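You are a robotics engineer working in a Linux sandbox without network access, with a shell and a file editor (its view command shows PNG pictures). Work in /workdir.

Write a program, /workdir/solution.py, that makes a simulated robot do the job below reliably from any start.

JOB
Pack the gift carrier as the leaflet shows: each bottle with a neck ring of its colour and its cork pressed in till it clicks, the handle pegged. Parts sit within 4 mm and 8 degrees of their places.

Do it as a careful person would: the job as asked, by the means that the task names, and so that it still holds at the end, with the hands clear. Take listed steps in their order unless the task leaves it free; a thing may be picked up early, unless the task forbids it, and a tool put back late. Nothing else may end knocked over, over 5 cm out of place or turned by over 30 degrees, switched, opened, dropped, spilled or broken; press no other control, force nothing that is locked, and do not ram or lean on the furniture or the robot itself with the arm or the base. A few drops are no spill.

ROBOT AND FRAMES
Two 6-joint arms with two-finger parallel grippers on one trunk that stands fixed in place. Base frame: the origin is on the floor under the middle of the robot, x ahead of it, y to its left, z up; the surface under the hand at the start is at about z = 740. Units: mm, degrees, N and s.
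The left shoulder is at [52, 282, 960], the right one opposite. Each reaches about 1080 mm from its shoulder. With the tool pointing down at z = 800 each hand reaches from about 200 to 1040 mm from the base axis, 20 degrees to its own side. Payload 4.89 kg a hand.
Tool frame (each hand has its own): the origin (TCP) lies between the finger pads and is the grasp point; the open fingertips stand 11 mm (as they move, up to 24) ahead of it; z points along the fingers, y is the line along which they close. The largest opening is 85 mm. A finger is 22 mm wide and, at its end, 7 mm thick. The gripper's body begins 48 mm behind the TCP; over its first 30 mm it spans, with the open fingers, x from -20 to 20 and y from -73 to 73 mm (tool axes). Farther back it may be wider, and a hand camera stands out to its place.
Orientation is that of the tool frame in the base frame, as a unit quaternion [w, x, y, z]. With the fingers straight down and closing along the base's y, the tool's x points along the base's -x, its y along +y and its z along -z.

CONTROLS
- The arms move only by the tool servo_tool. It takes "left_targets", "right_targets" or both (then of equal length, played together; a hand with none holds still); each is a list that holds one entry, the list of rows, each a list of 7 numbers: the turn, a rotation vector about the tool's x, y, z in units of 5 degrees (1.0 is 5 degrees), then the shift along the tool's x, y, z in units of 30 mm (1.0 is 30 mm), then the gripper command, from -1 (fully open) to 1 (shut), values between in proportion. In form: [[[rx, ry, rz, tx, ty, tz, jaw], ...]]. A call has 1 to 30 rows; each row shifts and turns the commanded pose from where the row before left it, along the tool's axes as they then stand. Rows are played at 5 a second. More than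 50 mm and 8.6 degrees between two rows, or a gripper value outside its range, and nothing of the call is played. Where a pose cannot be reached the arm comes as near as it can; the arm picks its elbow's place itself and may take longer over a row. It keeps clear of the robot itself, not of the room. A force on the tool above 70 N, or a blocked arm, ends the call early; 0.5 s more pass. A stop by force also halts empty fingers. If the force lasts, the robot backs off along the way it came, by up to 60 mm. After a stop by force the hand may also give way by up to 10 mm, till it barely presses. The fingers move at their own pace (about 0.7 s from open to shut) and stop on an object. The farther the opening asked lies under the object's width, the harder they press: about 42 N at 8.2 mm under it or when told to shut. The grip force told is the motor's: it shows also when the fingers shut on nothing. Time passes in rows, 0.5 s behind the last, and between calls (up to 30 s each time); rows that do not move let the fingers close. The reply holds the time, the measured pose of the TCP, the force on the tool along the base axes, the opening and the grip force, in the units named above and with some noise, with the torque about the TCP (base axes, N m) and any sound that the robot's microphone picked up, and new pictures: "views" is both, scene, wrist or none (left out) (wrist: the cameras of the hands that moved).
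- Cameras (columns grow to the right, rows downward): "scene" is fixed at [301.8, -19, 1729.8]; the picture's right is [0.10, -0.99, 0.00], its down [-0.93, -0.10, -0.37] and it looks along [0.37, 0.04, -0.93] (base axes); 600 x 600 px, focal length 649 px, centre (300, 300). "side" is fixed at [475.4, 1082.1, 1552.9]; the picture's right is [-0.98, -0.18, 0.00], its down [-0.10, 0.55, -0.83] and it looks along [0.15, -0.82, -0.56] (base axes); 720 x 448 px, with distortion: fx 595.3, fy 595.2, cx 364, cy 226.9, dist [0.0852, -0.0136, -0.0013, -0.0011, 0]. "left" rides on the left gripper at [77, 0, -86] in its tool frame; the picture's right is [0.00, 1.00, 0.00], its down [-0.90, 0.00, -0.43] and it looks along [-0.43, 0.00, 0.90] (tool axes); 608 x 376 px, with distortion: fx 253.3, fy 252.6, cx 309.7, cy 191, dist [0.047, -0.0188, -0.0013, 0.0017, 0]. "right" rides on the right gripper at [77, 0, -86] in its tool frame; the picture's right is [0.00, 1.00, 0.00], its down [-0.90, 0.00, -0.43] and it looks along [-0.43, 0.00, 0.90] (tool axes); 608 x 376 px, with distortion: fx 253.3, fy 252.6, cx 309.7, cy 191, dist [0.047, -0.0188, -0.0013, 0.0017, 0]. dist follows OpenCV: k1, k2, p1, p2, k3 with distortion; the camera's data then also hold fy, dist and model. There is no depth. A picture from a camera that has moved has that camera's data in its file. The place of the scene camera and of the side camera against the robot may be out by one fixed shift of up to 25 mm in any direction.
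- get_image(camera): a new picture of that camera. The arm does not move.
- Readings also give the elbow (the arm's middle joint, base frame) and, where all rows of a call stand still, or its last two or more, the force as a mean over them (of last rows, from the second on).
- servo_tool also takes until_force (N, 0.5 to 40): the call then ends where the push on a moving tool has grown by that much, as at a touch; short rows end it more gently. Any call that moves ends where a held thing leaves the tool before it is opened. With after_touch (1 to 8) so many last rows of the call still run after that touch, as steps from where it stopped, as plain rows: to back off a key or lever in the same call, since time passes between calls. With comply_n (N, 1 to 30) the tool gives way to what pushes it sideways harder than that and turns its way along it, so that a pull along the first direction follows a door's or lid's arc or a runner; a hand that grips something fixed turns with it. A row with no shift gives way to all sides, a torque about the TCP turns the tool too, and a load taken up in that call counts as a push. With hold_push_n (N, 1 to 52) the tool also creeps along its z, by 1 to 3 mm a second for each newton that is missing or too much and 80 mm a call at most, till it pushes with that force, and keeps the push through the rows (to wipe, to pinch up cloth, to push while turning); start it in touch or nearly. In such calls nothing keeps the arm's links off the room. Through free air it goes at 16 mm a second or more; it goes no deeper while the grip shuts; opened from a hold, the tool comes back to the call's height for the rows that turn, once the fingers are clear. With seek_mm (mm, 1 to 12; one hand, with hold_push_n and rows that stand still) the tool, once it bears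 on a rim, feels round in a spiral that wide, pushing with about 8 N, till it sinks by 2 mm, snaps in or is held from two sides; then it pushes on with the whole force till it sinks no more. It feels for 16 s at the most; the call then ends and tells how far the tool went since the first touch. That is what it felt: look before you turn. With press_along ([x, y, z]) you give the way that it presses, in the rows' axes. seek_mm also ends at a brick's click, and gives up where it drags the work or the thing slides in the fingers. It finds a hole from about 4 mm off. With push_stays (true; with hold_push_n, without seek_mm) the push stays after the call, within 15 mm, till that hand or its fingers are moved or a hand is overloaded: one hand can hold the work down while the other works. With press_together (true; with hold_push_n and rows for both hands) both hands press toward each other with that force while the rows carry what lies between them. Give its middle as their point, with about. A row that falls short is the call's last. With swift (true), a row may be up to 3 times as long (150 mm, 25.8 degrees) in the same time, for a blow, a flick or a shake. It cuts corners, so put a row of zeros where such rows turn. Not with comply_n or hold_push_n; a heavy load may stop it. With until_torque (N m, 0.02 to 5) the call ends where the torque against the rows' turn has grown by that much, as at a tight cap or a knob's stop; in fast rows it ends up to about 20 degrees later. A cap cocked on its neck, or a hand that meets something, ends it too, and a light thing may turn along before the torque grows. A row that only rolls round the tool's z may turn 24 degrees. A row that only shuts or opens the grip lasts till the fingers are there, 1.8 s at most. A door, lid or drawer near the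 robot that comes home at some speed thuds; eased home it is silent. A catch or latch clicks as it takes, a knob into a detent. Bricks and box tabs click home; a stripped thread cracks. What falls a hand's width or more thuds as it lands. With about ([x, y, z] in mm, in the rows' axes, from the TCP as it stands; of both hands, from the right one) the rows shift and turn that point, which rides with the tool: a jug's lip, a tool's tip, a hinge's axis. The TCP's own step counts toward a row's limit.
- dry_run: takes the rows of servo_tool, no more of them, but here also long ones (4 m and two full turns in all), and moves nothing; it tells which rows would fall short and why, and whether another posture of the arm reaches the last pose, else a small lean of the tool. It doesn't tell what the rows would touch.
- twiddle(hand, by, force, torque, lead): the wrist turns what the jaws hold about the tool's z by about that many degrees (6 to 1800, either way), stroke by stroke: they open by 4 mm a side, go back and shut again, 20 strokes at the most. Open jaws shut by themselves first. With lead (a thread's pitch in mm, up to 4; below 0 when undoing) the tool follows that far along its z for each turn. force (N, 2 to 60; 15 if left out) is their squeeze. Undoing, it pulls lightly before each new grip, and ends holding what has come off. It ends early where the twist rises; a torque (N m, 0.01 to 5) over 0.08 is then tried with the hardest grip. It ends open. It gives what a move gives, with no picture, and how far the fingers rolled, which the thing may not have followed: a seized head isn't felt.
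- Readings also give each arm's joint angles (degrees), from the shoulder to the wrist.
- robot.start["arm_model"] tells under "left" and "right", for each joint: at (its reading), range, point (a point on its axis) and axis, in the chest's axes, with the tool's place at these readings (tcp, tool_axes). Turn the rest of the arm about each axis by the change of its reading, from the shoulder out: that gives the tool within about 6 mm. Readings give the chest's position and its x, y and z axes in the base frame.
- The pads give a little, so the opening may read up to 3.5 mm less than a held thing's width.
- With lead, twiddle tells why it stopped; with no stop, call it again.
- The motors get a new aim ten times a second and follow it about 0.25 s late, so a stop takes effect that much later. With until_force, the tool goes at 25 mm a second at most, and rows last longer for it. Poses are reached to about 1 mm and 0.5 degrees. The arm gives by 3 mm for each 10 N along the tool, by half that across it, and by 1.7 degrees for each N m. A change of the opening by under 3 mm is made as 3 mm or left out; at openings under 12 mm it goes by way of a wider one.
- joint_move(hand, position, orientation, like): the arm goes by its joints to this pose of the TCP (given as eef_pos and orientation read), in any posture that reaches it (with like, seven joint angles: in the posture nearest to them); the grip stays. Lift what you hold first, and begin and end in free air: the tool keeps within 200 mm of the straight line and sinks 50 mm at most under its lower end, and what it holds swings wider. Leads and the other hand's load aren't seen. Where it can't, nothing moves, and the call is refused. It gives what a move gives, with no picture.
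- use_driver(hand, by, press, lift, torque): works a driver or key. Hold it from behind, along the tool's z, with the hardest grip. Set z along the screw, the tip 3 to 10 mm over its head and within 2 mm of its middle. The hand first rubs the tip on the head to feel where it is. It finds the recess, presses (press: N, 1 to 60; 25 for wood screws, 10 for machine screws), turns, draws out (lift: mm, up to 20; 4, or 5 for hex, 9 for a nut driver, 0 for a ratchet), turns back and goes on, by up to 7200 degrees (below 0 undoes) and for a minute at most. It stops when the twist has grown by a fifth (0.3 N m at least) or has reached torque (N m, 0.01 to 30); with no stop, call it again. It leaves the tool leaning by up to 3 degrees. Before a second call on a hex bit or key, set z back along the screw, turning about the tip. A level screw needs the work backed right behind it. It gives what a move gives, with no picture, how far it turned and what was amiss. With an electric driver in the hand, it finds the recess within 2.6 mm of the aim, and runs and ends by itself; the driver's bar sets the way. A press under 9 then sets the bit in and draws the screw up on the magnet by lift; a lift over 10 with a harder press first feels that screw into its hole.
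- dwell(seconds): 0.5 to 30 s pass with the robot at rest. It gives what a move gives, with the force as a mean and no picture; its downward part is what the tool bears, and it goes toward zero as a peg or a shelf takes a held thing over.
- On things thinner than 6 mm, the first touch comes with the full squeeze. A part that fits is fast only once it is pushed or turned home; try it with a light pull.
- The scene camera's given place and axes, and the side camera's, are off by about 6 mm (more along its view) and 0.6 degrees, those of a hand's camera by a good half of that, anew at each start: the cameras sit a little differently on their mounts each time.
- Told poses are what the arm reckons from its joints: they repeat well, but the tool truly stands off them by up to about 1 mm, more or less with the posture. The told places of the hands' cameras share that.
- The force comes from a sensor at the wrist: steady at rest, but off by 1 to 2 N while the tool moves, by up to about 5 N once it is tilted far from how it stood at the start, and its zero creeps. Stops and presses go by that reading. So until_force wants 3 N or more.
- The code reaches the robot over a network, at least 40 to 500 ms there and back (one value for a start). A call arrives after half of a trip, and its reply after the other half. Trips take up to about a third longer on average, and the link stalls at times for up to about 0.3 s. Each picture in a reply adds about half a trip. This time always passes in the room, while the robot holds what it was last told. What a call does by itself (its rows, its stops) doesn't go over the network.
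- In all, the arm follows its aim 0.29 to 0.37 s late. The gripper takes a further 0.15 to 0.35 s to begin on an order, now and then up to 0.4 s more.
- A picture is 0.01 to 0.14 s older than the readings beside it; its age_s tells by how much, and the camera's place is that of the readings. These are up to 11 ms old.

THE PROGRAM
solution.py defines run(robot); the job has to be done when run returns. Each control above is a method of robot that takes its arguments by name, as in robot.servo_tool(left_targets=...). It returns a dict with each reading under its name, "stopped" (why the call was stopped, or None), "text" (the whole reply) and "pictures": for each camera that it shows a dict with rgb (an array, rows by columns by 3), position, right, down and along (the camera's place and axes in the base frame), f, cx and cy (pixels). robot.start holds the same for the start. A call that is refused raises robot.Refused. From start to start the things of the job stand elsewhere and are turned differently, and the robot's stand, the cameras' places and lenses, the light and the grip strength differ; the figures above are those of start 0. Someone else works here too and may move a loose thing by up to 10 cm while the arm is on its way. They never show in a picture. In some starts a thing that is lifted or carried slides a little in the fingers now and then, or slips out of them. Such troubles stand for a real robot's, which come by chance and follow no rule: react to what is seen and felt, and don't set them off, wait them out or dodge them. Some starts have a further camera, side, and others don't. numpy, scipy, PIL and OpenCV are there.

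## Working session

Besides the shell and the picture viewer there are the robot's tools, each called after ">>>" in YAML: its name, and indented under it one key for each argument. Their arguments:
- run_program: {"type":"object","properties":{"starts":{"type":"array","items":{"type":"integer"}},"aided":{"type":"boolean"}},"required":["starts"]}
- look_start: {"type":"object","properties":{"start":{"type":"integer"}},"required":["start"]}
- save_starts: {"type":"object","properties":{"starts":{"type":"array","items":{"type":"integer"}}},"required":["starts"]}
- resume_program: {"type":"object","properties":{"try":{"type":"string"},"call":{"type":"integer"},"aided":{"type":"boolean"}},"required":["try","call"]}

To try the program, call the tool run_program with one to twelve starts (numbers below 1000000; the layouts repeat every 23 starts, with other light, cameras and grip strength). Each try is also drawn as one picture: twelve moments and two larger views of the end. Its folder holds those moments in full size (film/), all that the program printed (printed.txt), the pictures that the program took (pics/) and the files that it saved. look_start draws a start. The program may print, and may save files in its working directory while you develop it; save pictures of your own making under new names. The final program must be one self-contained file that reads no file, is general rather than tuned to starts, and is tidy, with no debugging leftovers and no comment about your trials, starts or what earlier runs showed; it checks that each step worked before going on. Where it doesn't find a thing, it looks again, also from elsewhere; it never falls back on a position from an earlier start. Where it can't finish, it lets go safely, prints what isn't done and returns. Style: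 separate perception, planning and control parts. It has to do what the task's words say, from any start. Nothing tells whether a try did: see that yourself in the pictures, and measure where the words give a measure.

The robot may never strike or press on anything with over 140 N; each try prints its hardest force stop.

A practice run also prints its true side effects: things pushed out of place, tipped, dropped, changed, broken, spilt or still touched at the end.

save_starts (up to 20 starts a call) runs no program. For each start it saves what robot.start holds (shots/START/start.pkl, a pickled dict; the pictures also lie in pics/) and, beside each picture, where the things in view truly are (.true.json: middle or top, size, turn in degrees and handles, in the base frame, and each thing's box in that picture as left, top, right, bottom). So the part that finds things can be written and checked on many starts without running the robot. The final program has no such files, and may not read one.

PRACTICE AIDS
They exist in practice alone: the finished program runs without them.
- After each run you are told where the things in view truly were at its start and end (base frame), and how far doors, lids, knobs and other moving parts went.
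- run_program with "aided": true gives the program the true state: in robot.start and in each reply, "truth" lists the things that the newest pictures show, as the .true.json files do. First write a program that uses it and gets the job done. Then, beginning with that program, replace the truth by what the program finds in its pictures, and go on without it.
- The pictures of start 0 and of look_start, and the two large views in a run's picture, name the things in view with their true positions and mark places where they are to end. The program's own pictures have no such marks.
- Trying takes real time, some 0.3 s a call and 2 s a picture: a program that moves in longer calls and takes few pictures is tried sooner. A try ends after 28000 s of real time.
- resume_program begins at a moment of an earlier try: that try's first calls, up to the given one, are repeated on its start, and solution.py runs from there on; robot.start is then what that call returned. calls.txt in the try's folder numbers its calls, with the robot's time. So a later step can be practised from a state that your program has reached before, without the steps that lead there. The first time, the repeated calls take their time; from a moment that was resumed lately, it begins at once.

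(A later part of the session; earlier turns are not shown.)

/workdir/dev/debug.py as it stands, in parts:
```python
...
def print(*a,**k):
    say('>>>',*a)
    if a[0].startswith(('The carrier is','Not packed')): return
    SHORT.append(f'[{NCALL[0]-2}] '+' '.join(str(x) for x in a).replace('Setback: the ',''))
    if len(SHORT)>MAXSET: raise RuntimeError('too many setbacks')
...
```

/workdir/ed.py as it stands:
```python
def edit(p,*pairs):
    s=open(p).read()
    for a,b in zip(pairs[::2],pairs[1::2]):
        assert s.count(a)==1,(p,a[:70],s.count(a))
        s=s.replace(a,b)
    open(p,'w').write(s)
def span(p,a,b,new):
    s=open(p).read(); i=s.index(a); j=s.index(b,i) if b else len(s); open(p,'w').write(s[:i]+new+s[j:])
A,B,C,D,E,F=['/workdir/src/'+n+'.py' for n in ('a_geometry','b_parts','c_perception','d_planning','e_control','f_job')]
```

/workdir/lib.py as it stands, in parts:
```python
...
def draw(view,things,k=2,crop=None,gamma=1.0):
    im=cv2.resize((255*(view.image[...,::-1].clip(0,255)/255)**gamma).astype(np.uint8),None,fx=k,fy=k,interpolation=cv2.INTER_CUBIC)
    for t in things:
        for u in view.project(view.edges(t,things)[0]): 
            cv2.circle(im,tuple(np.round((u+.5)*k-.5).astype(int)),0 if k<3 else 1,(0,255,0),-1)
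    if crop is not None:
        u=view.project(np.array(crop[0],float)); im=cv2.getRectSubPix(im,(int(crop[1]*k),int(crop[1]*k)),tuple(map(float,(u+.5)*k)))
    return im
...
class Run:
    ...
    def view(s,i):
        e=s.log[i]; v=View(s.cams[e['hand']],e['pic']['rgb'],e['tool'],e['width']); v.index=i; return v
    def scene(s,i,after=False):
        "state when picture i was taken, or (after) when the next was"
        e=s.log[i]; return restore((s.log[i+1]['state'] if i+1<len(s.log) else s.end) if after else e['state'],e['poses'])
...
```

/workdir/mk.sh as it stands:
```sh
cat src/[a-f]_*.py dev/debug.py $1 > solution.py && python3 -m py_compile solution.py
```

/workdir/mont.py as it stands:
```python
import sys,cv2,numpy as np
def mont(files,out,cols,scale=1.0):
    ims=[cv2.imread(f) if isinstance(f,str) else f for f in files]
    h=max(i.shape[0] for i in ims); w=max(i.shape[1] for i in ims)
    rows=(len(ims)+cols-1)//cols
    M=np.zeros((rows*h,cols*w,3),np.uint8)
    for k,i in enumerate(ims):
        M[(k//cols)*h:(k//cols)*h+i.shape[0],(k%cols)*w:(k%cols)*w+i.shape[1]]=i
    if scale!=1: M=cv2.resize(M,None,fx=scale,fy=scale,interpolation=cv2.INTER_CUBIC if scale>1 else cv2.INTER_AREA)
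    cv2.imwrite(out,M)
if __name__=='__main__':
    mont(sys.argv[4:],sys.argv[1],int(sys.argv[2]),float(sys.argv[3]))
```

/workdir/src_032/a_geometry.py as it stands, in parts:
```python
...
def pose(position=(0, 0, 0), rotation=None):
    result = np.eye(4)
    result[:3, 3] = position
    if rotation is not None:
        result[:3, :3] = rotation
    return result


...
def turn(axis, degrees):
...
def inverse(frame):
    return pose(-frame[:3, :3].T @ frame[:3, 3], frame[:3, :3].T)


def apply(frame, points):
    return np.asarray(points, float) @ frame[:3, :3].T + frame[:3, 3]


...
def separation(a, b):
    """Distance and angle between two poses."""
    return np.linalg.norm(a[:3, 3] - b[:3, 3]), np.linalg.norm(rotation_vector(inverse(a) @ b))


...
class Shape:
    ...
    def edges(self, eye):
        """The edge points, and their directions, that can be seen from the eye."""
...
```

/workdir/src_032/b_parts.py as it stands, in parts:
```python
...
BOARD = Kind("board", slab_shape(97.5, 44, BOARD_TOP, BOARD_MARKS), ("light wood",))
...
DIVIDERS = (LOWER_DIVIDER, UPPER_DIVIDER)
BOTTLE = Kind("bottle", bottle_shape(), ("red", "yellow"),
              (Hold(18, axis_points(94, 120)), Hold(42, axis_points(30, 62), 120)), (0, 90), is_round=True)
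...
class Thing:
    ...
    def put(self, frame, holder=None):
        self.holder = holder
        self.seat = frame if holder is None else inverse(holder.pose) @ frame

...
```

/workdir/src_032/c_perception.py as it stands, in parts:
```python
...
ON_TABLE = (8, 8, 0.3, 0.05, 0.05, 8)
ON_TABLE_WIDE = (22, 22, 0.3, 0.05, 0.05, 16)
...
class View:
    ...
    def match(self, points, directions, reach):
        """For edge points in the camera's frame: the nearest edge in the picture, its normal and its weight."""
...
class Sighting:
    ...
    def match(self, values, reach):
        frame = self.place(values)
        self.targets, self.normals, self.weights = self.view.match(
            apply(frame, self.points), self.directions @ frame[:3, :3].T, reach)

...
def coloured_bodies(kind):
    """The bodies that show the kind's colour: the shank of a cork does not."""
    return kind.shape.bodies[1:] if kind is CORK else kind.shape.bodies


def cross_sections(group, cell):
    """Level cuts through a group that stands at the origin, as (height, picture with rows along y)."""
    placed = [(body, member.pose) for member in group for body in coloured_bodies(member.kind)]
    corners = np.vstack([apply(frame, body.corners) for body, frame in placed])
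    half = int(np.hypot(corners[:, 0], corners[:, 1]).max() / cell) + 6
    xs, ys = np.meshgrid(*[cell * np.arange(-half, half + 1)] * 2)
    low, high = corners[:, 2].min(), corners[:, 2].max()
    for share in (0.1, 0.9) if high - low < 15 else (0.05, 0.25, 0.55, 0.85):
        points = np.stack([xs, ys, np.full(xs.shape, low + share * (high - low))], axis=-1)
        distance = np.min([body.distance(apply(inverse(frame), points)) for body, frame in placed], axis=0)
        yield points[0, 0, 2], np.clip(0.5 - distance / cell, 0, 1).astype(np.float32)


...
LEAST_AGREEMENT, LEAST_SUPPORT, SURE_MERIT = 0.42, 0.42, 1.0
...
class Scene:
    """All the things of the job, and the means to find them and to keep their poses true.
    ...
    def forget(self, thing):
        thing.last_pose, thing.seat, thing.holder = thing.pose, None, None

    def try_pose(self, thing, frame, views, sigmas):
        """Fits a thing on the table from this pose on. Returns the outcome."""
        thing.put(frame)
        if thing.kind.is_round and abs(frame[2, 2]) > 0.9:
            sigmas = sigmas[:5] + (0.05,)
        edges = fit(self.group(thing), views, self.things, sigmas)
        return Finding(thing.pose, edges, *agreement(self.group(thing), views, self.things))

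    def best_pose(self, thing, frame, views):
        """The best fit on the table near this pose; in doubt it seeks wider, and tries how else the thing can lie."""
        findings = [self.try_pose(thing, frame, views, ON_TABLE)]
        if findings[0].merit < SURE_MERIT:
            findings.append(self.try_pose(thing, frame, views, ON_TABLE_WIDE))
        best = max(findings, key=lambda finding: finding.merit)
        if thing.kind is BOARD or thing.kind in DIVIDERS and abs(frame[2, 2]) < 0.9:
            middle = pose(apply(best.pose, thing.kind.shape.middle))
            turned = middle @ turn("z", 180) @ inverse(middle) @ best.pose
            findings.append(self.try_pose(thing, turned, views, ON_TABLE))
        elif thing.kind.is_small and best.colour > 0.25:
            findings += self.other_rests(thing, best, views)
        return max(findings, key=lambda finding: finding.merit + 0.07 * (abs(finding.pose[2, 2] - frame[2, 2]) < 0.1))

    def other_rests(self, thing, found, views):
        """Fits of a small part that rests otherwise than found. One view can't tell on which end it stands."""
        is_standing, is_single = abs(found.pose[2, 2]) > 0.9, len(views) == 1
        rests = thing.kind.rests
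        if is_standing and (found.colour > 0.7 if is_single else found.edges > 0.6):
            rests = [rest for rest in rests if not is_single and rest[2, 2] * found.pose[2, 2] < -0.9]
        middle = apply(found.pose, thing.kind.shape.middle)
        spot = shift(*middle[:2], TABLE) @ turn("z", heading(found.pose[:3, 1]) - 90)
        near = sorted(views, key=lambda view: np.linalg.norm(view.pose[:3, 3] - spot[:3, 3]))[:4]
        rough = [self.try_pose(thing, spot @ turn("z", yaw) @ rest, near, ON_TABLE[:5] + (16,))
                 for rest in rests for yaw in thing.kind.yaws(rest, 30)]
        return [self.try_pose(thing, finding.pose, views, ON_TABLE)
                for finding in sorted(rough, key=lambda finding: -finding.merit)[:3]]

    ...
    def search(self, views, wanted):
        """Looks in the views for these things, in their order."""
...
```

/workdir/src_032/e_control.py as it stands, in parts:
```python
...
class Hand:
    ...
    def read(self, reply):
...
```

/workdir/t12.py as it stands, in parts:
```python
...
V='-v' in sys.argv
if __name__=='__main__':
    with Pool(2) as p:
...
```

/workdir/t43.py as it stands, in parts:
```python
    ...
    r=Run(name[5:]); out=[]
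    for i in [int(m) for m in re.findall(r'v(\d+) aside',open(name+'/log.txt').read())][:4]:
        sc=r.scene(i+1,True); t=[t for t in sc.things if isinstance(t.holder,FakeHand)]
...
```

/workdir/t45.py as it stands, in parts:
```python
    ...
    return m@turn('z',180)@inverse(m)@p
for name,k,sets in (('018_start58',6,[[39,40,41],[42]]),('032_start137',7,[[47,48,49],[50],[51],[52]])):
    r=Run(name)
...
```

```bash
cd /workdir; export OMP_NUM_THREADS=1; grep -H -E "CASE|END|no " runs/033_*/log.txt | cut -c1-120; cat > t46.py <<'EOF'
from lib import *
import re
def flipped(p,z=45):
    m=pose(apply(p,np.array([0,0,z])))
    return m@turn('z',180)@inverse(m)@p
def cases():
    for d in sorted(glob.glob('runs/033_*')):
        name=d.split('/')[1]; r=Run(name); txt=open(d+'/log.txt').read()
        for k,a,b,c in re.findall(r'CASE (\d+) (\d+) (\d+).*?END (\d+)',txt,re.S):
            k,a,b,c=map(int,(k,a,b,c)); sc=r.scene(b); t=sc.inventory[k]
            if not t.is_found or t.pose[2,2]>.5: continue
            U=[u for i in range(a,c) for u in r.log[i]['truth'] if 'bottle' in u['name'] and u['tilt']>60]
            u=min(U,key=lambda u:np.linalg.norm(u['centre']-t.middle))
            p=t.pose; ok=np.linalg.norm(apply(p,np.array([0,0,60.]))-u['centre'])<np.linalg.norm(apply(flipped(p),np.array([0,0,60.]))-u['centre'])
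            yield name,r,sc,t,(p if ok else flipped(p)),ok,[list(range(a,b))]+[[i] for i in range(b,c)]
    r=Run('032_start137'); sc=r.scene(51,True); t=sc.inventory[7]
    yield '032_start137',r,sc,t,flipped(t.pose),False,[[47,48,49],[50],[51],[52]]
    r=Run('018_start58'); sc=r.scene(42); t=sc.inventory[6]
    yield '018_start58',r,sc,t,t.pose,True,[[39,40,41],[42]]
if __name__=='__main__':
  ims=[]
  for name,r,sc,t,p,ok,sets in cases():
    print(name,t,'found right' if ok else 'FOUND WRONG')
    for idx in sets:
        V=[r.view(i) for i in idx]; o=[]
        for f in (p,flipped(p)):
            g=sc.try_pose(t,f,V,ON_TABLE); o.append((g,max(v.edges(t,sc.things)[2] for v in V)))
        print('  ',idx,' | '.join('e%.2f c%.2f m%.2f sh%.2f'%(g.edges,g.colour,g.merit,s) for g,s in o),' diff %.2f'%(o[0][0].merit-o[1][0].merit))
    t.put(p); ims.append(draw(r.view(sets[1][0]),[],1.5,(t.middle,170)))
  mont(ims,'v/a.png',5)
EOF
python3 t46.py
```

```text
runs/033_start120/log.txt:CASE 4 16 19 [ 1. -0.  0.]
runs/033_start120/log.txt:END 24
runs/033_start120/log.txt:no topple
runs/033_start120/log.txt:CASE 7 26 29 [ 1.  0. -0.]
runs/033_start120/log.txt:END 34
runs/033_start122/log.txt:CASE 4 16 19 [ 1.  -0.1 -0. ]
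runs/033_start122/log.txt:END 24
runs/033_start122/log.txt:CASE 6 26 29 [ 1. -0.  0.]
runs/033_start122/log.txt:END 34
runs/033_start122/log.txt:CASE 7 36 39 [ 1. -0.  0.]
runs/033_start122/log.txt:END 44
runs/033_start124/log.txt:CASE 4 16 19 [ 0.6  0.8 -0. ]
runs/033_start124/log.txt:END 24
runs/033_start124/log.txt:CASE 6 26 29 [ 1.  -0.1 -0. ]
runs/033_start124/log.txt:END 34
runs/033_start124/log.txt:CASE 7 36 39 [ 1.  -0.1 -0. ]
runs/033_start124/log.txt:END 44
runs/033_start127/log.txt:CASE 6 18 21 [1.  0.2 0. ]
runs/033_start127/log.txt:END 26
runs/033_start127/log.txt:CASE 7 28 31 [ 1.  0. -0.]
runs/033_start127/log.txt:no legs
runs/033_start127/log.txt:no legs
runs/033_start127/log.txt:END 32
runs/033_start137/log.txt:CASE 6 18 21 [ 1. -0.  0.]
runs/033_start137/log.txt:END 26
runs/033_start137/log.txt:CASE 7 28 31 [ 0.2 -1.   0. ]
runs/033_start137/log.txt:END 36
033_start120 red bottle found right
   [16, 17, 18] e0.44 c0.67 m0.94 sh1.00 | e0.32 c0.67 m0.86 sh1.00  diff 0.07
   [19] e0.61 c0.69 m1.06 sh1.00 | e0.27 c0.68 m0.84 sh1.00  diff 0.21
   [20] e0.61 c0.54 m0.91 sh0.34 | e0.30 c0.54 m0.72 sh0.76  diff 0.19
   [21] e0.52 c0.58 m0.90 sh0.45 | e0.25 c0.56 m0.71 sh0.88  diff 0.19
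   [22] e0.52 c0.68 m1.00 sh1.00 | e0.50 c0.68 m0.98 sh0.75  diff 0.01
   [23] e0.46 c0.67 m0.95 sh1.00 | e0.38 c0.64 m0.86 sh0.66  diff 0.08
033_start120 yellow bottle found right
   [26, 27, 28] e0.47 c0.86 m1.14 sh1.00 | e0.34 c0.82 m1.02 sh1.00  diff 0.12
   [29] e0.53 c0.82 m1.14 sh1.00 | e0.34 c0.80 m1.01 sh1.00  diff 0.13
   [30] e0.66 c0.73 m1.13 sh0.34 | e0.27 c0.74 m0.90 sh0.74  diff 0.23
   [31] e0.46 c0.71 m0.98 sh0.46 | e0.20 c0.63 m0.75 sh0.85  diff 0.23
   [32] e0.57 c0.81 m1.15 sh1.00 | e0.37 c0.79 m1.01 sh1.00  diff 0.13
   [33] e0.49 c0.78 m1.08 sh0.84 | e0.27 c0.76 m0.93 sh1.00  diff 0.15
033_start122 red bottle found right
   [16, 17, 18] e0.44 c0.65 m0.91 sh1.00 | e0.28 c0.64 m0.81 sh1.00  diff 0.11
   [19] e0.39 c0.70 m0.93 sh1.00 | e0.29 c0.69 m0.87 sh1.00  diff 0.07
   [20] e0.31 c0.49 m0.67 sh0.46 | e0.29 c0.44 m0.61 sh0.84  diff 0.06
   [21] e0.58 c0.58 m0.93 sh0.51 | e0.28 c0.47 m0.64 sh1.00  diff 0.29
   [22] e0.43 c0.65 m0.91 sh0.87 | e0.57 c0.65 m1.00 sh0.47  diff -0.09
   [23] e0.42 c0.63 m0.88 sh1.00 | e0.54 c0.59 m0.92 sh0.51  diff -0.05
033_start122 yellow bottle found right
   [26, 27, 28] e0.52 c0.73 m1.04 sh1.00 | e0.33 c0.72 m0.92 sh1.00  diff 0.12
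   [29] e0.54 c0.74 m1.06 sh1.00 | e0.34 c0.72 m0.93 sh1.00  diff 0.13
   [30] e0.60 c0.75 m1.12 sh1.00 | e0.34 c0.73 m0.93 sh1.00  diff 0.18
   [31] e0.59 c0.73 m1.08 sh0.74 | e0.21 c0.58 m0.71 sh1.00  diff 0.37
   [32] e0.52 c0.73 m1.04 sh1.00 | e0.48 c0.72 m1.01 sh0.75  diff 0.04
   [33] e0.41 c0.70 m0.95 sh1.00 | e0.31 c0.62 m0.80 sh0.66  diff 0.15
033_start122 yellow bottle found right
   [36, 37, 38] e0.49 c0.75 m1.04 sh1.00 | e0.31 c0.64 m0.83 sh1.00  diff 0.22
   [39] e0.40 c0.81 m1.04 sh1.00 | e0.33 c0.79 m0.99 sh1.00  diff 0.05
   [40] e0.56 c0.72 m1.05 sh0.44 | e0.29 c0.72 m0.89 sh0.86  diff 0.17
   [41] e0.64 c0.76 m1.14 sh0.52 | e0.32 c0.61 m0.80 sh1.00  diff 0.35
   [42] e0.53 c0.80 m1.12 sh1.00 | e0.37 c0.79 m1.01 sh1.00  diff 0.11
   [43] e0.32 c0.69 m0.88 sh1.00 | e0.18 c0.76 m0.87 sh1.00  diff 0.00
033_start124 red bottle found right
   [16, 17, 18] e0.43 c0.63 m0.89 sh1.00 | e0.28 c0.64 m0.81 sh1.00  diff 0.08
   [19] e0.48 c0.65 m0.94 sh1.00 | e0.32 c0.64 m0.84 sh1.00  diff 0.10
   [20] e0.65 c0.65 m1.04 sh0.75 | e0.35 c0.63 m0.84 sh1.00  diff 0.20
   [21] e0.42 c0.66 m0.91 sh0.68 | e0.22 c0.50 m0.63 sh1.00  diff 0.27
   [22] e0.44 c0.61 m0.87 sh0.84 | e0.58 c0.59 m0.94 sh0.44  diff -0.07
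   [23] e0.41 c0.55 m0.80 sh0.87 | e0.41 c0.59 m0.84 sh0.50  diff -0.04
033_start124 yellow bottle found right
   [26, 27, 28] e0.52 c0.71 m1.02 sh1.00 | e0.43 c0.70 m0.95 sh1.00  diff 0.07
   [29] e0.54 c0.73 m1.06 sh1.00 | e0.32 c0.70 m0.89 sh1.00  diff 0.17
   [30] e0.64 c0.71 m1.10 sh0.44 | e0.30 c0.68 m0.86 sh0.85  diff 0.24
   [31] e0.58 c0.69 m1.04 sh0.52 | e0.34 c0.55 m0.76 sh1.00  diff 0.28
   [32] e0.53 c0.80 m1.12 sh0.90 | e0.53 c0.80 m1.12 sh0.48  diff 0.00
   [33] e0.53 c0.84 m1.16 sh1.00 | e0.08 c0.46 m0.50 sh1.00  diff 0.65
033_start124 yellow bottle found right
   [36, 37, 38] e0.55 c0.74 m1.07 sh1.00 | e0.33 c0.73 m0.93 sh1.00  diff 0.15
   [39] e0.48 c0.69 m0.97 sh1.00 | e0.38 c0.68 m0.91 sh1.00  diff 0.06
   [40] e0.49 c0.72 m1.01 sh1.00 | e0.39 c0.70 m0.93 sh1.00  diff 0.08
   [41] e0.55 c0.65 m0.98 sh0.73 | e0.27 c0.54 m0.70 sh1.00  diff 0.28
   [42] e0.45 c0.63 m0.90 sh0.85 | e0.62 c0.72 m1.09 sh0.45  diff -0.20
   [43] e0.45 c0.65 m0.93 sh0.88 | e0.50 c0.73 m1.03 sh0.50  diff -0.10
033_start127 yellow bottle found right
   [18, 19, 20] e0.49 c0.73 m1.03 sh1.00 | e0.34 c0.71 m0.91 sh1.00  diff 0.11
   [21] e0.51 c0.70 m1.00 sh1.00 | e0.37 c0.68 m0.90 sh1.00  diff 0.10
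   [22] e0.61 c0.70 m1.06 sh0.35 | e0.32 c0.60 m0.79 sh0.73  diff 0.27
   [23] e0.42 c0.77 m1.03 sh0.46 | e0.35 c0.77 m0.98 sh0.87  diff 0.05
   [24] e0.46 c0.80 m1.08 sh0.85 | e0.58 c0.80 m1.14 sh0.43  diff -0.06
   [25] e0.51 c0.80 m1.11 sh1.00 | e0.30 c0.71 m0.89 sh1.00  diff 0.23
033_start127 yellow bottle found right
   [28, 29, 30] e0.53 c0.94 m1.26 sh0.79 | e0.35 c0.92 m1.13 sh1.00  diff 0.13
   [31] e0.60 c0.92 m1.28 sh0.68 | e0.37 c0.89 m1.11 sh1.00  diff 0.16
033_start137 yellow bottle found right
   [18, 19, 20] e0.46 c0.83 m1.11 sh1.00 | e0.31 c0.84 m1.02 sh1.00  diff 0.08
   [21] e0.62 c0.88 m1.25 sh0.68 | e0.33 c0.82 m1.02 sh1.00  diff 0.24
   [22] e0.48 c0.84 m1.13 sh0.99 | e0.42 c0.83 m1.08 sh0.73  diff 0.05
   [23] e0.55 c0.87 m1.20 sh1.00 | e0.30 c0.79 m0.97 sh1.00  diff 0.22
   [24] e0.64 c0.87 m1.25 sh0.71 | e0.60 c0.84 m1.20 sh0.67  diff 0.04
   [25] e0.36 c0.80 m1.02 sh1.00 | e0.48 c0.81 m1.10 sh0.70  diff -0.08
033_start137 yellow bottle FOUND WRONG
   [28, 29, 30] e0.47 c0.87 m1.15 sh1.00 | e0.33 c0.81 m1.01 sh1.00  diff 0.14
   [31] e0.36 c0.86 m1.07 sh1.00 | e0.27 c0.87 m1.03 sh1.00  diff 0.04
   [32] e0.42 c0.81 m1.06 sh0.89 | e0.49 c0.82 m1.11 sh0.50  diff -0.06
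   [33] e0.39 c0.85 m1.09 sh1.00 | e0.40 c0.81 m1.05 sh0.52  diff 0.03
   [34] e0.61 c0.88 m1.25 sh0.51 | e0.34 c0.89 m1.09 sh1.00  diff 0.15
   [35] e0.61 c0.91 m1.28 sh0.52 | e0.33 c0.87 m1.07 sh1.00  diff 0.21
032_start137 yellow bottle FOUND WRONG
   [47, 48, 49] e0.56 c0.72 m1.05 sh1.00 | e0.35 c0.70 m0.91 sh0.98  diff 0.14
   [50] e0.37 c0.73 m0.96 sh1.00 | e0.37 c0.73 m0.96 sh0.75  diff -0.00
   [51] e0.39 c0.61 m0.85 sh0.73 | e0.51 c0.62 m0.93 sh0.31  diff -0.08
   [52] e0.44 c0.76 m1.03 sh1.00 | e0.06 c0.65 m0.68 sh1.00  diff 0.34
018_start58 yellow bottle found right
   [39, 40, 41] e0.53 c0.79 m1.10 sh1.00 | e0.42 c0.78 m1.03 sh0.96  diff 0.07
   [42] e0.63 c0.74 m1.12 sh0.33 | e0.36 c0.71 m0.92 sh0.76  diff 0.20
```

```bash
cd /workdir; export OMP_NUM_THREADS=1; python3 - <<'EOF'
from ed import *
span(C,'    def best_pose(self, thing, frame, views):','    def other_rests(','''    def near_pose(self, thing, frame, views):
        """The best fit on the table near this pose; in doubt it seeks wider."""
        findings = [self.try_pose(thing, frame, views, ON_TABLE)]
        if findings[0].merit < SURE_MERIT:
            findings.append(self.try_pose(thing, frame, views, ON_TABLE_WIDE))
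        return max(findings, key=lambda finding: finding.merit)

    def best_pose(self, thing, frame, views):
        """The same, but it also tries how else the thing can lie. One view may hide the neck of a fallen bottle."""
        best, is_lying = self.near_pose(thing, frame, views), abs(frame[2, 2]) < 0.9
        findings = [best]
        if thing.kind is BOARD or is_lying and (thing.kind in DIVIDERS or thing.kind is BOTTLE and len(views) > 1):
            middle = pose(apply(best.pose, thing.kind.shape.middle))
            findings.append(self.near_pose(thing, middle @ turn("z", 180) @ inverse(middle) @ best.pose, views))
        elif thing.kind.is_small and best.colour > 0.25:
            findings += self.other_rests(thing, best, views)
        return max(findings, key=lambda finding: finding.merit + 0.07 * (abs(finding.pose[2, 2] - frame[2, 2]) < 0.1))

''')
EOF
cat > t47.py <<'EOF'
from t46 import *
print(BOTTLE.shape.middle)
np_=Scene.near_pose; L=[]
def f(s,*a):
    r=np_(s,*a); L.append(r); return r
Scene.near_pose=f
for name,r,sc,t,p,ok,sets in cases():
    V=[r.view(i) for i in sets[0]]; sc.forget(t); L.clear(); t0=time.time(); sc.search(V,[t])
    near=[g for g in L if np.linalg.norm(apply(g.pose,[0,0,45.])-apply(p,[0,0,45.]))<30 and abs(g.pose[2,2])<.5]
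    print(name,t,t.is_found and np.round(separation(t.pose,p)[0],1),t.is_found and round(t.pose[:3,2]@p[:3,2],2),[('+' if g.pose[:3,2]@p[:3,2]>0 else '-')+'%.2f'%g.merit for g in near],'%.0fs'%(time.time()-t0))
EOF
python3 t47.py
```

```text
[ 0.  0. 60.]
033_start120 red bottle 0.0 1.0 ['+0.99'] 5s
033_start120 yellow bottle 0.0 1.0 ['+1.14'] 4s
033_start122 red bottle 0.0 1.0 ['+0.91', '-0.80', '+0.75'] 5s
033_start122 yellow bottle 0.0 1.0 ['+1.04'] 5s
033_start122 yellow bottle 0.0 1.0 ['+1.04'] 4s
033_start124 red bottle 0.0 1.0 ['+0.91'] 4s
033_start124 yellow bottle 0.0 1.0 ['+0.97', '-0.95'] 4s
033_start124 yellow bottle 0.0 1.0 ['+1.07'] 4s
033_start127 yellow bottle 0.0 1.0 ['+1.03'] 5s
033_start127 yellow bottle 0.0 1.0 ['+1.26'] 4s
033_start137 yellow bottle 2.9 1.0 ['+1.12'] 4s
033_start137 yellow bottle 90.0 -1.0 ['-1.04'] 5s
032_start137 yellow bottle 26.3 0.98 ['-0.69', '+0.70'] 5s
018_start58 yellow bottle 0.6 1.0 ['+1.10', '-0.90'] 4s
```

```bash
cd /workdir; export OMP_NUM_THREADS=1; grep -n "class Shape" -A48 src/a_geometry.py | head -70; python3 - <<'EOF'
from ed import *
edit(C,'''            middle = pose(apply(best.pose, thing.kind.shape.middle))
            findings.append(self.near_pose(thing, middle @ turn("z", 180) @ inverse(middle) @ best.pose, views))
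''','''            for _ in range(3 if thing.kind is BOTTLE else 1):
                findings.append(self.near_pose(thing, end_for_end(thing.kind, findings[-1].pose), views))
''','''def cross_sections(group, cell):''','''def end_for_end(kind, frame):
    """The pose turned by half a turn on the table, about the middle of what shows the kind's colour."""
    corners = np.vstack([body.corners for body in coloured_bodies(kind)])
    middle = pose(apply(frame, (corners.min(axis=0) + corners.max(axis=0)) / 2))
    return middle @ turn("z", 180) @ inverse(middle) @ frame


def cross_sections(group, cell):''')
EOF
python3 t47.py
```

```text
163:class Shape:
164-    """A rigid thing: opaque convex bodies, solids (if more than those is in the way), and visible edges.
165-
166-    lines are straight edges; rims (radius, z) and walls (profiles of radius, z) lie round the z axis.
167-    The walls of a thing of glass show only from the side.
168-    """
169-
170-    def __init__(self, bodies, lines=(), rims=(), walls=(), solids=None, spacing=3.0, glass=False):
171-        self.bodies, self.solids, self.glass = bodies, solids or bodies, glass
172-        self.corners = np.vstack([body.corners for body in self.solids])
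173-        self.middle = (self.corners.min(axis=0) + self.corners.max(axis=0)) / 2
174-        self.radius = np.linalg.norm(self.corners - self.middle, axis=1).max()
175-        self.walls = [wall_surface(profile, spacing) for profile in walls]
176-        self.points, self.directions = samples_along(lines, spacing)
177-        for radius, z in rims:
178-            points = circle(radius, z, max(12, int(2 * np.pi * radius / spacing)))
179-            self.points = np.vstack([self.points, points])
180-            self.directions = np.vstack([self.directions, unit(np.cross(UP, points))])
181-
182-    def hides(self, points, eye, margin=-0.35):
183-        return np.any([body.hides(points, eye, margin) for body in self.bodies], axis=0)
184-
185-    def edges(self, eye):
186-        """The edge points, and their directions, that can be seen from the eye."""
187-        points, directions = [self.points], [self.directions]
188-        for rims, middles, normals in () if self.glass and unit(eye - self.middle)[2] > 0.75 else self.walls:
189-            facing = ((eye - middles) * normals).sum(axis=2) > 0
190-            flank, brow = facing != np.roll(facing, 1, axis=1), np.zeros_like(facing)
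191-            brow[1:, ::2] = (facing[1:] != facing[:-1])[:, ::2]
192-            points += [middles[flank], rims[brow]]
193-            directions += [unit(np.cross(normals[flank], eye - middles[flank])), unit(np.cross(UP, rims[brow]))]
194-        points, directions = np.vstack(points), np.vstack(directions)
195-        seen = ~self.hides(points, eye)
196-        return points[seen], directions[seen]
[ 0.  0. 60.]
033_start120 red bottle 0.0 1.0 ['+0.99', '-0.86', '+0.99', '-0.86'] 5s
033_start120 yellow bottle 0.3 1.0 ['+1.14', '-1.02', '+1.14', '-1.03'] 5s
033_start122 red bottle 0.0 1.0 ['+0.91', '-0.81', '+0.91', '-0.82', '-0.80', '+0.91', '-0.82', '+0.91'] 6s
033_start122 yellow bottle 0.1 1.0 ['+1.04', '-0.92', '+1.04', '-0.92'] 5s
033_start122 yellow bottle 0.2 1.0 ['+1.04', '-0.83', '+1.04', '-0.82'] 5s
033_start124 red bottle 0.0 1.0 ['+0.91', '-0.81', '+0.91', '-0.81'] 4s
033_start124 yellow bottle 3.6 1.0 ['+0.97', '-0.95', '+1.01', '-0.96', '-0.95', '+1.00', '-0.95', '+1.00'] 4s
033_start124 yellow bottle 0.3 1.0 ['+1.07', '-0.93', '+1.08', '-0.93'] 5s
033_start127 yellow bottle 0.9 1.0 ['+1.03', '-0.92', '+1.04', '-0.92'] 5s
033_start127 yellow bottle 0.0 1.0 ['+1.26', '-1.07', '+1.25', '-1.06'] 4s
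033_start137 yellow bottle 2.5 1.0 ['+1.12', '-1.02', '+1.12', '-1.02'] 4s
033_start137 yellow bottle 2.8 1.0 ['-1.04', '+1.15', '-1.02', '+1.14'] 4s
032_start137 yellow bottle 5.1 1.0 ['-0.69', '+1.05', '-0.90', '+1.05'] 5s
018_start58 yellow bottle 0.6 1.0 ['+1.10', '-1.01', '+1.10', '-1.02'] 4s
```

```bash
cd /workdir; export OMP_NUM_THREADS=1; python3 - <<'EOF'
from ed import *
edit(C,'range(3 if thing.kind is BOTTLE else 1)','range(min(len(views), 2))')
import glob,re
n=0
for f in sorted(glob.glob('runs/0[1-3]*/log.txt')):
    L=open(f).read().split('\n')
    if int(f[5:8])<14: continue
    n+=sum(l.startswith('TAKE') for l in L)
    for i,l in enumerate(L):
        if 'held thing left' in l and l.strip().startswith('!'):
            j=max(k for k in range(i) if L[k].startswith('TAKE')) if any(x.startswith('TAKE') for x in L[:i]) else 0
            op=[k for k in range(j,i) if 'open 0' in L[k]]
            c=int(l.split()[1]); fe=[int(L[k].split()[1]) for k in range(j,op[-1] if op else i) if L[k].strip().startswith('feel')]
            nxt=next((x for x in L[i:] if x.strip().startswith('search') and '(' in x),'')
            print(f[5:-8],L[j][5:22].split('[')[0],'call +%d'%(c-fe[-1]) if fe else '',re.search(r'row \d+',l)[0],'thud' if 'thud' in l else '',re.sub(r'np.float64','',nxt)[2:70])
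print(n,'takes')
EOF
```

```text
014_start18 yellow bottle  call +3 row 5  search 6 [('yellow bottle', [940.0, 326.0, 800.0], (1.0))]
018_start52 red bottle  call +2 row 5  search 3 [('red bottle', [907.0, -33.0, 800.0], (1.0))]
018_start52 yellow bottle  call +2 row 5  search 3 [('yellow bottle', [670.0, 28.0, 800.0], (1.0))]
018_start58 yellow bottle  call +3 row 5  search 3 [('yellow bottle', [891.0, -23.0, 761.0], (-0.0))]
021_start60 slot-up divider  call +2 row 5  
021_start69 peg  call +2 row 5  search 3 [('peg', [527.0, 15.0, 754.0], (1.0))]
022_start62 slot-up divider  call +2 row 5  
023_start69 slot-down divider call +2 row 5  
024_start62 slot-down divider call +14 row 4  search 3 [('slot-down divider', [924.0, 471.0, 742.0], (0.0))]
025_start100 handle bar  call +5 row 10 thud search 3 [('handle bar', [532.0, 129.0, 746.0], (1.0))]
025_start102 slot-up divider  call +16 row 13  
025_start105 cork  call +3 row 7 thud search 3 [('cork', [724.0, -204.0, 750.0], (0.4))]
025_start106 yellow ring  call +4 row 20 thud search 3 [('yellow ring', [616.0, -93.0, 746.0], (1.0))]
025_start106 cork  call +4 row 30 thud search 3 [('cork', [704.0, -133.0, 750.0], (0.4))]
026_start64 yellow ring  call +2 row 4  search 3 [('peg', [513.0, -92.0, 747.0], (-0.0))]
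027_start113 handle bar  call +4 row 5  search 3 [('handle bar', [829.0, -158.0, 746.0], (1.0))]
027_start115 cork  call +4 row 22 thud search 3 [('cork', [621.0, 102.0, 752.0], (-0.0))]
029_start113 handle bar  call +4 row 5 thud 
030_start121 peg  call +3 row 7  search 3 [('peg', [981.0, -121.0, 747.0], (0.0))]
030_start122 cork  call +4 row 20 thud search 3 [('cork', [1004.0, -50.0, 753.0], (-1.0))]
030_start126 slot-down divider call +2 row 5  search 3 [('slot-down divider', [650.0, 234.0, 772.0], (1.0))]
030_start127 yellow bottle  call +2 row 5  search 3 [('yellow bottle', [885.0, 81.0, 800.0], (1.0))]
030_start127 yellow ring  call +3 row 7 thud search 3 [('yellow ring', [601.0, 87.0, 746.0], (1.0))]
031_start128 slot-up divider  call +14 row 14 thud 
032_start133 handle bar  call +3 row 5  search 3 [('handle bar', [935.0, -17.0, 746.0], (1.0))]
032_start133 peg  call +4 row 5 thud search 3 [('peg', [595.0, -140.0, 747.0], (-0.0))]
032_start135 red bottle  call +2 row 5  search 3 [('red bottle', [763.0, 429.0, 800.0], (1.0))]
032_start135 red ring  call +4 row 8 thud search 3 [('red ring', [866.0, -32.0, 746.0], (1.0))]
032_start136 peg  call +3 row 6  search 3 [('peg', [601.0, -112.0, 747.0], (-0.0))]
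032_start137 yellow bottle  call +3 row 5  search 3 [('yellow bottle', [988.0, 376.0, 761.0], (0.0))]
032_start139 red bottle  call +2 row 5  search 3 [('red bottle', [579.0, 155.0, 800.0], (1.0))]
033_start127 red bottle  call +3 row 5  search 3 [('yellow bottle', [466.0, -247.0, 761.0], (0.0))]
033_start137 red bottle  call +2 row 5  search 3 [('yellow bottle', [565.0, 54.0, 761.0], (0.0))]
1216 takes
```

View /workdir/runs/031_start128/film.png

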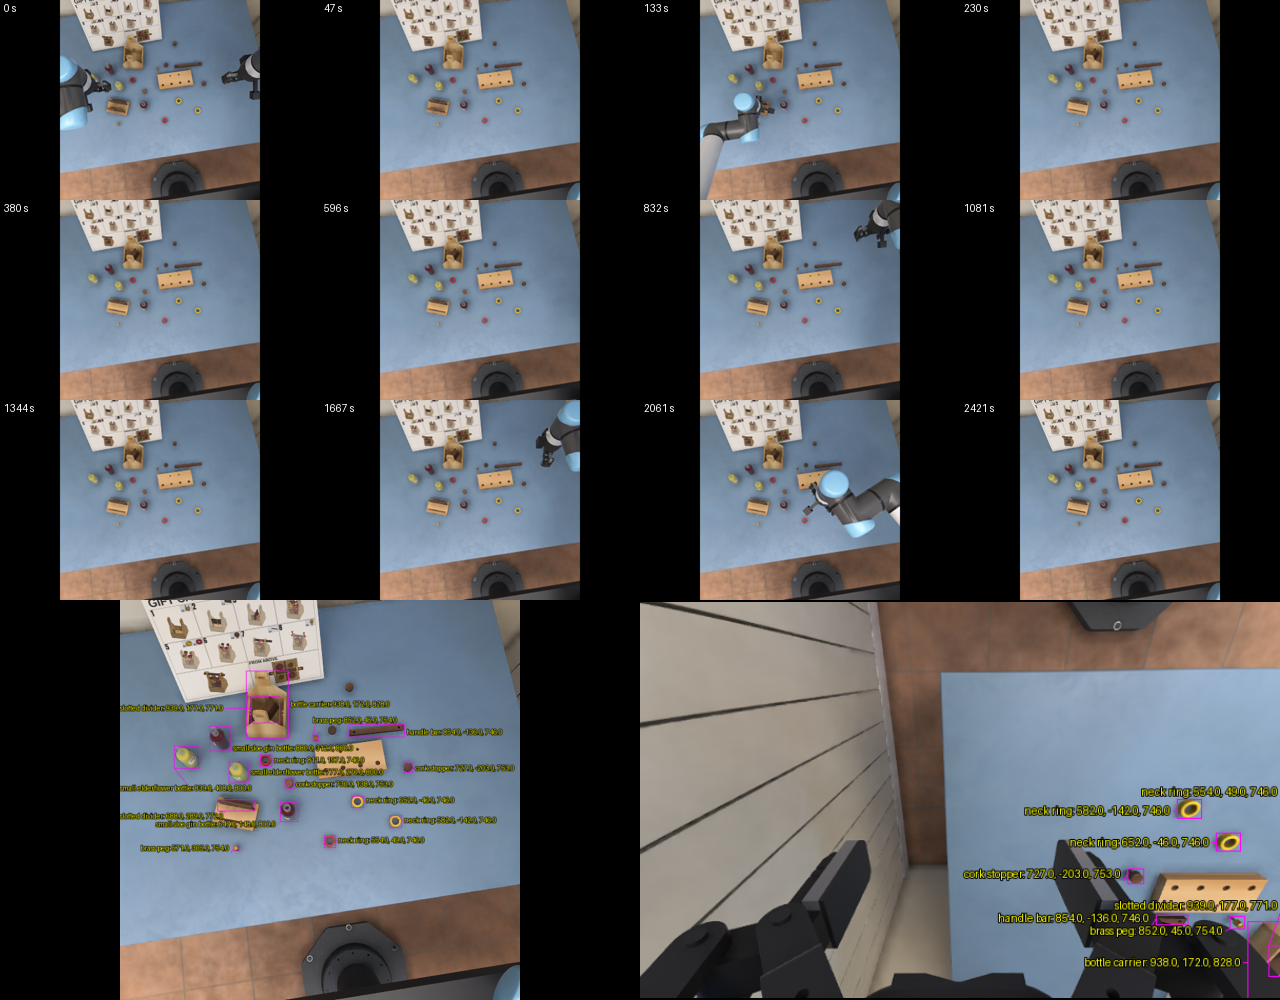

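```bash
cd /workdir; export OMP_NUM_THREADS=1; python3 - <<'EOF'
import glob,re,collections,numpy as np
D=collections.defaultdict(list)
for f in sorted(glob.glob('runs/032*/log.txt')):
    for l in open(f):
        m=re.match(r'\s+confirm (.*) (True|False) share ([\d.]+) (\[.*\])',l)
        if m: D[m[1]].append((float(m[3]),eval(m[4]),m[2],f[14:17]))
for k,v in D.items():
    e=sorted((x[1][0],x[3]) for x in v if x[1]); print(k,len(v),'checked',len(e),'min',e[:3],'false',[x for x in v if x[2]=='False'],'shares',np.percentile([x[0] for x in v],[0,25,50]).round(2))
    if 'divider' in k: print('   ',[x[1] for x in v])
EOF
grep -h -A12 "does not go into\|met something" runs/032_start135/log.txt runs/032_start139/log.txt | cut -c1-150 | head -40; grep -B8 "does not go into\|met something" runs/032_start139/log.txt | cut -c1-150; sh mk.sh
```

```text
slot-up divider 11 checked 11 min [(0.54, '135'), (0.57, '137'), (0.58, '136')] false [] shares [0.79 0.89 1.  ]
    [[0.67, 0.68], [0.62, 0.63], [0.7, 0.71], [0.62, 0.63], [0.61, 0.63], [0.54, 0.55], [0.58, 0.59], [0.57, 0.58], [0.59, 0.59], [0.7], [0.63, 0.63]]
slot-down divider 10 checked 10 min [(0.42, '138'), (0.43, '135'), (0.53, '130')] false [] shares [0.69 0.73 0.88]
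    [[0.53, 0.55], [0.62, 0.64], [0.57, 0.57], [0.67, 0.67], [0.68, 0.66], [0.43, 0.43], [0.59, 0.54], [0.57, 0.67], [0.42, 0.46], [0.71, 0.72]]
bottle 39 checked 39 min [(0.27, '135'), (0.29, '135'), (0.41, '130')] false [] shares [0.7  0.93 0.96]
ring 36 checked 30 min [(0.39, '135'), (0.41, '139'), (0.44, '130')] false [] shares [0.4  0.89 1.  ]
cork 36 checked 35 min [(0.26, '130'), (0.42, '135'), (0.42, '135')] false [] shares [0.46 0.85 1.  ]
handle bar 9 checked 9 min [(0.56, '135'), (0.57, '136'), (0.59, '134')] false [] shares [0.67 0.83 0.84]
peg 18 checked 17 min [(0.41, '135'), (0.43, '139'), (0.45, '138')] false [] shares [0.47 0.73 0.78]
>>> Setback: the red ring does not go into its place.
    v69 aside SLID e0.44 [ 0.1 -0.4 -0. ] e0.59 [  9.9  -7.3 -17.8] 
  LEAVE [819.3 200.2 852.5] on red bottle call 282
    v71 hand  [ 0.1  0.   0.  -0.  -0.  -0. ] e0.45 alt 0.45 [ 0.1  0.2 -0.7] w 30.8 F [-1.1 -0.5  0.1] 
    v71 carrier ok [-0.8  0.  -0.1  0.   0.  -0.1] e0.50 c0.88 
    v71 bottle ok [ 0.2 -0.6 -0.1  0.   0.  -0.1] e0.32 
    feel 288 free [ 0.3 -0.   0.1] F [-0.9 -0.7  0.3] M [-30 -70  10]
    v72 hand  [-0.1 -0.1 -0.  -0.   0.   0. ] e0.42 alt 0.44 [-0.2 -0.2  1.4] w 30.8 F [-1.  -0.5  0.1] 
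    v72 carrier ok [ 0.7 -0.1 -0.   0.  -0.   0.2] e0.53 c0.00 
    v72 bottle ok [ 0.3  0.2 -0.  -0.  -0.   0.2] e0.42 
    feel 291 HIT [0.4 0.2 3.8] F [-1.2  0.4  0.6] M [-10 -20  10]
    feel 293 HIT [0.8 0.2 4.5] F [-1.4  0.2 -0.4] M [ 40 -60 -30]
    feel 295 HIT [ 0.5 -0.3  3.8] F [-1.2 -0.6 -0.1] M [ 70 -50   0]
--
>>> Setback: the slot-up divider met something on the way to its place.
    v19 aside SLID e0.46 [0.2 1.8 0.5] e0.78 [-3.1  3.2  7.1] 
  LEAVE [774.7 231.6 746. ] on rack call 58
    v21 hand  [-0.1  0.   0.   0.1 -0.   0. ] e0.75 alt 0.85 [-0.9  3.1 -0.4] w 4.8 F [-0.3 -0.  -0.3] 
    v21 rack ok [ 0.1  0.5  0.  -0.  -0.  -0.1] e0.56 c0.99 
    feel 63 free [ 0.7 -0.   0. ] F [-0.5  0.2  0.1] M [-20 -70  10]
    v22 hand  [-0.2 -0.   0.  -0.  -0.   0. ] e0.62 alt 0.71 [-0.9  3.2 -0.3] w 4.8 F [-0.5  0.3  0.1] 
    v22 rack ok [-0.5 -0.5 -0.1 -0.  -0.  -0.1] e0.61 c0.99 
    feel 66 HIT [-0.1 -0.   3.2] F [-0.2  0.3  0.8] M [ 40 -50   0]
  reached [ 0.3 -0.2  0.3 -0.1 -0.2  0.1] F [-0.2  0.3  0.8]
    v23 rack ok [-0.2  0.   0.1 -0.  -0.   0.1] e0.63 c0.99 
    v23 slot-up divider ok [-0.3  0.2  0.  -0.   0.1  0.1] e0.69 
    confirm slot-up divider True share 0.91 [0.7]
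    v15 slot-up divider ok [ 0.  -0.3  0.1 -0.  -0.   0.2] e0.76 
    feel 39 free [ 0.2 -0.4 -0.4] F [0.1 0.  0.6] M [ 10   0 -10]
    open 0 4.8 grip 39.8 F [0.  0.1 0.5]
    v16 aside  e0.76 [ 0.1 -0.3 -0.2] e0.76 [ 0.1 -0.4 -0.2] 
  LEAVE [784.7  66.4 747.9] on carrier call 47
    v18 hand  [ 0.1  0.   0.  -0.   0.   0. ] e0.70 alt 0.81 [-2.4  6.4  4.6] w 4.8 F [-0.9  0.  -0. ] 
    v18 carrier ok [-0.1 -0.   0.   0.  -0.   0.1] e0.83 c0.99 
    feel 52 HIT [ 0.3  0.2 73.8] F [-0.3  0.4  0.4] M [-60 -50   0]
>>> Setback: the slot-up divider met something on the way to its place.
```

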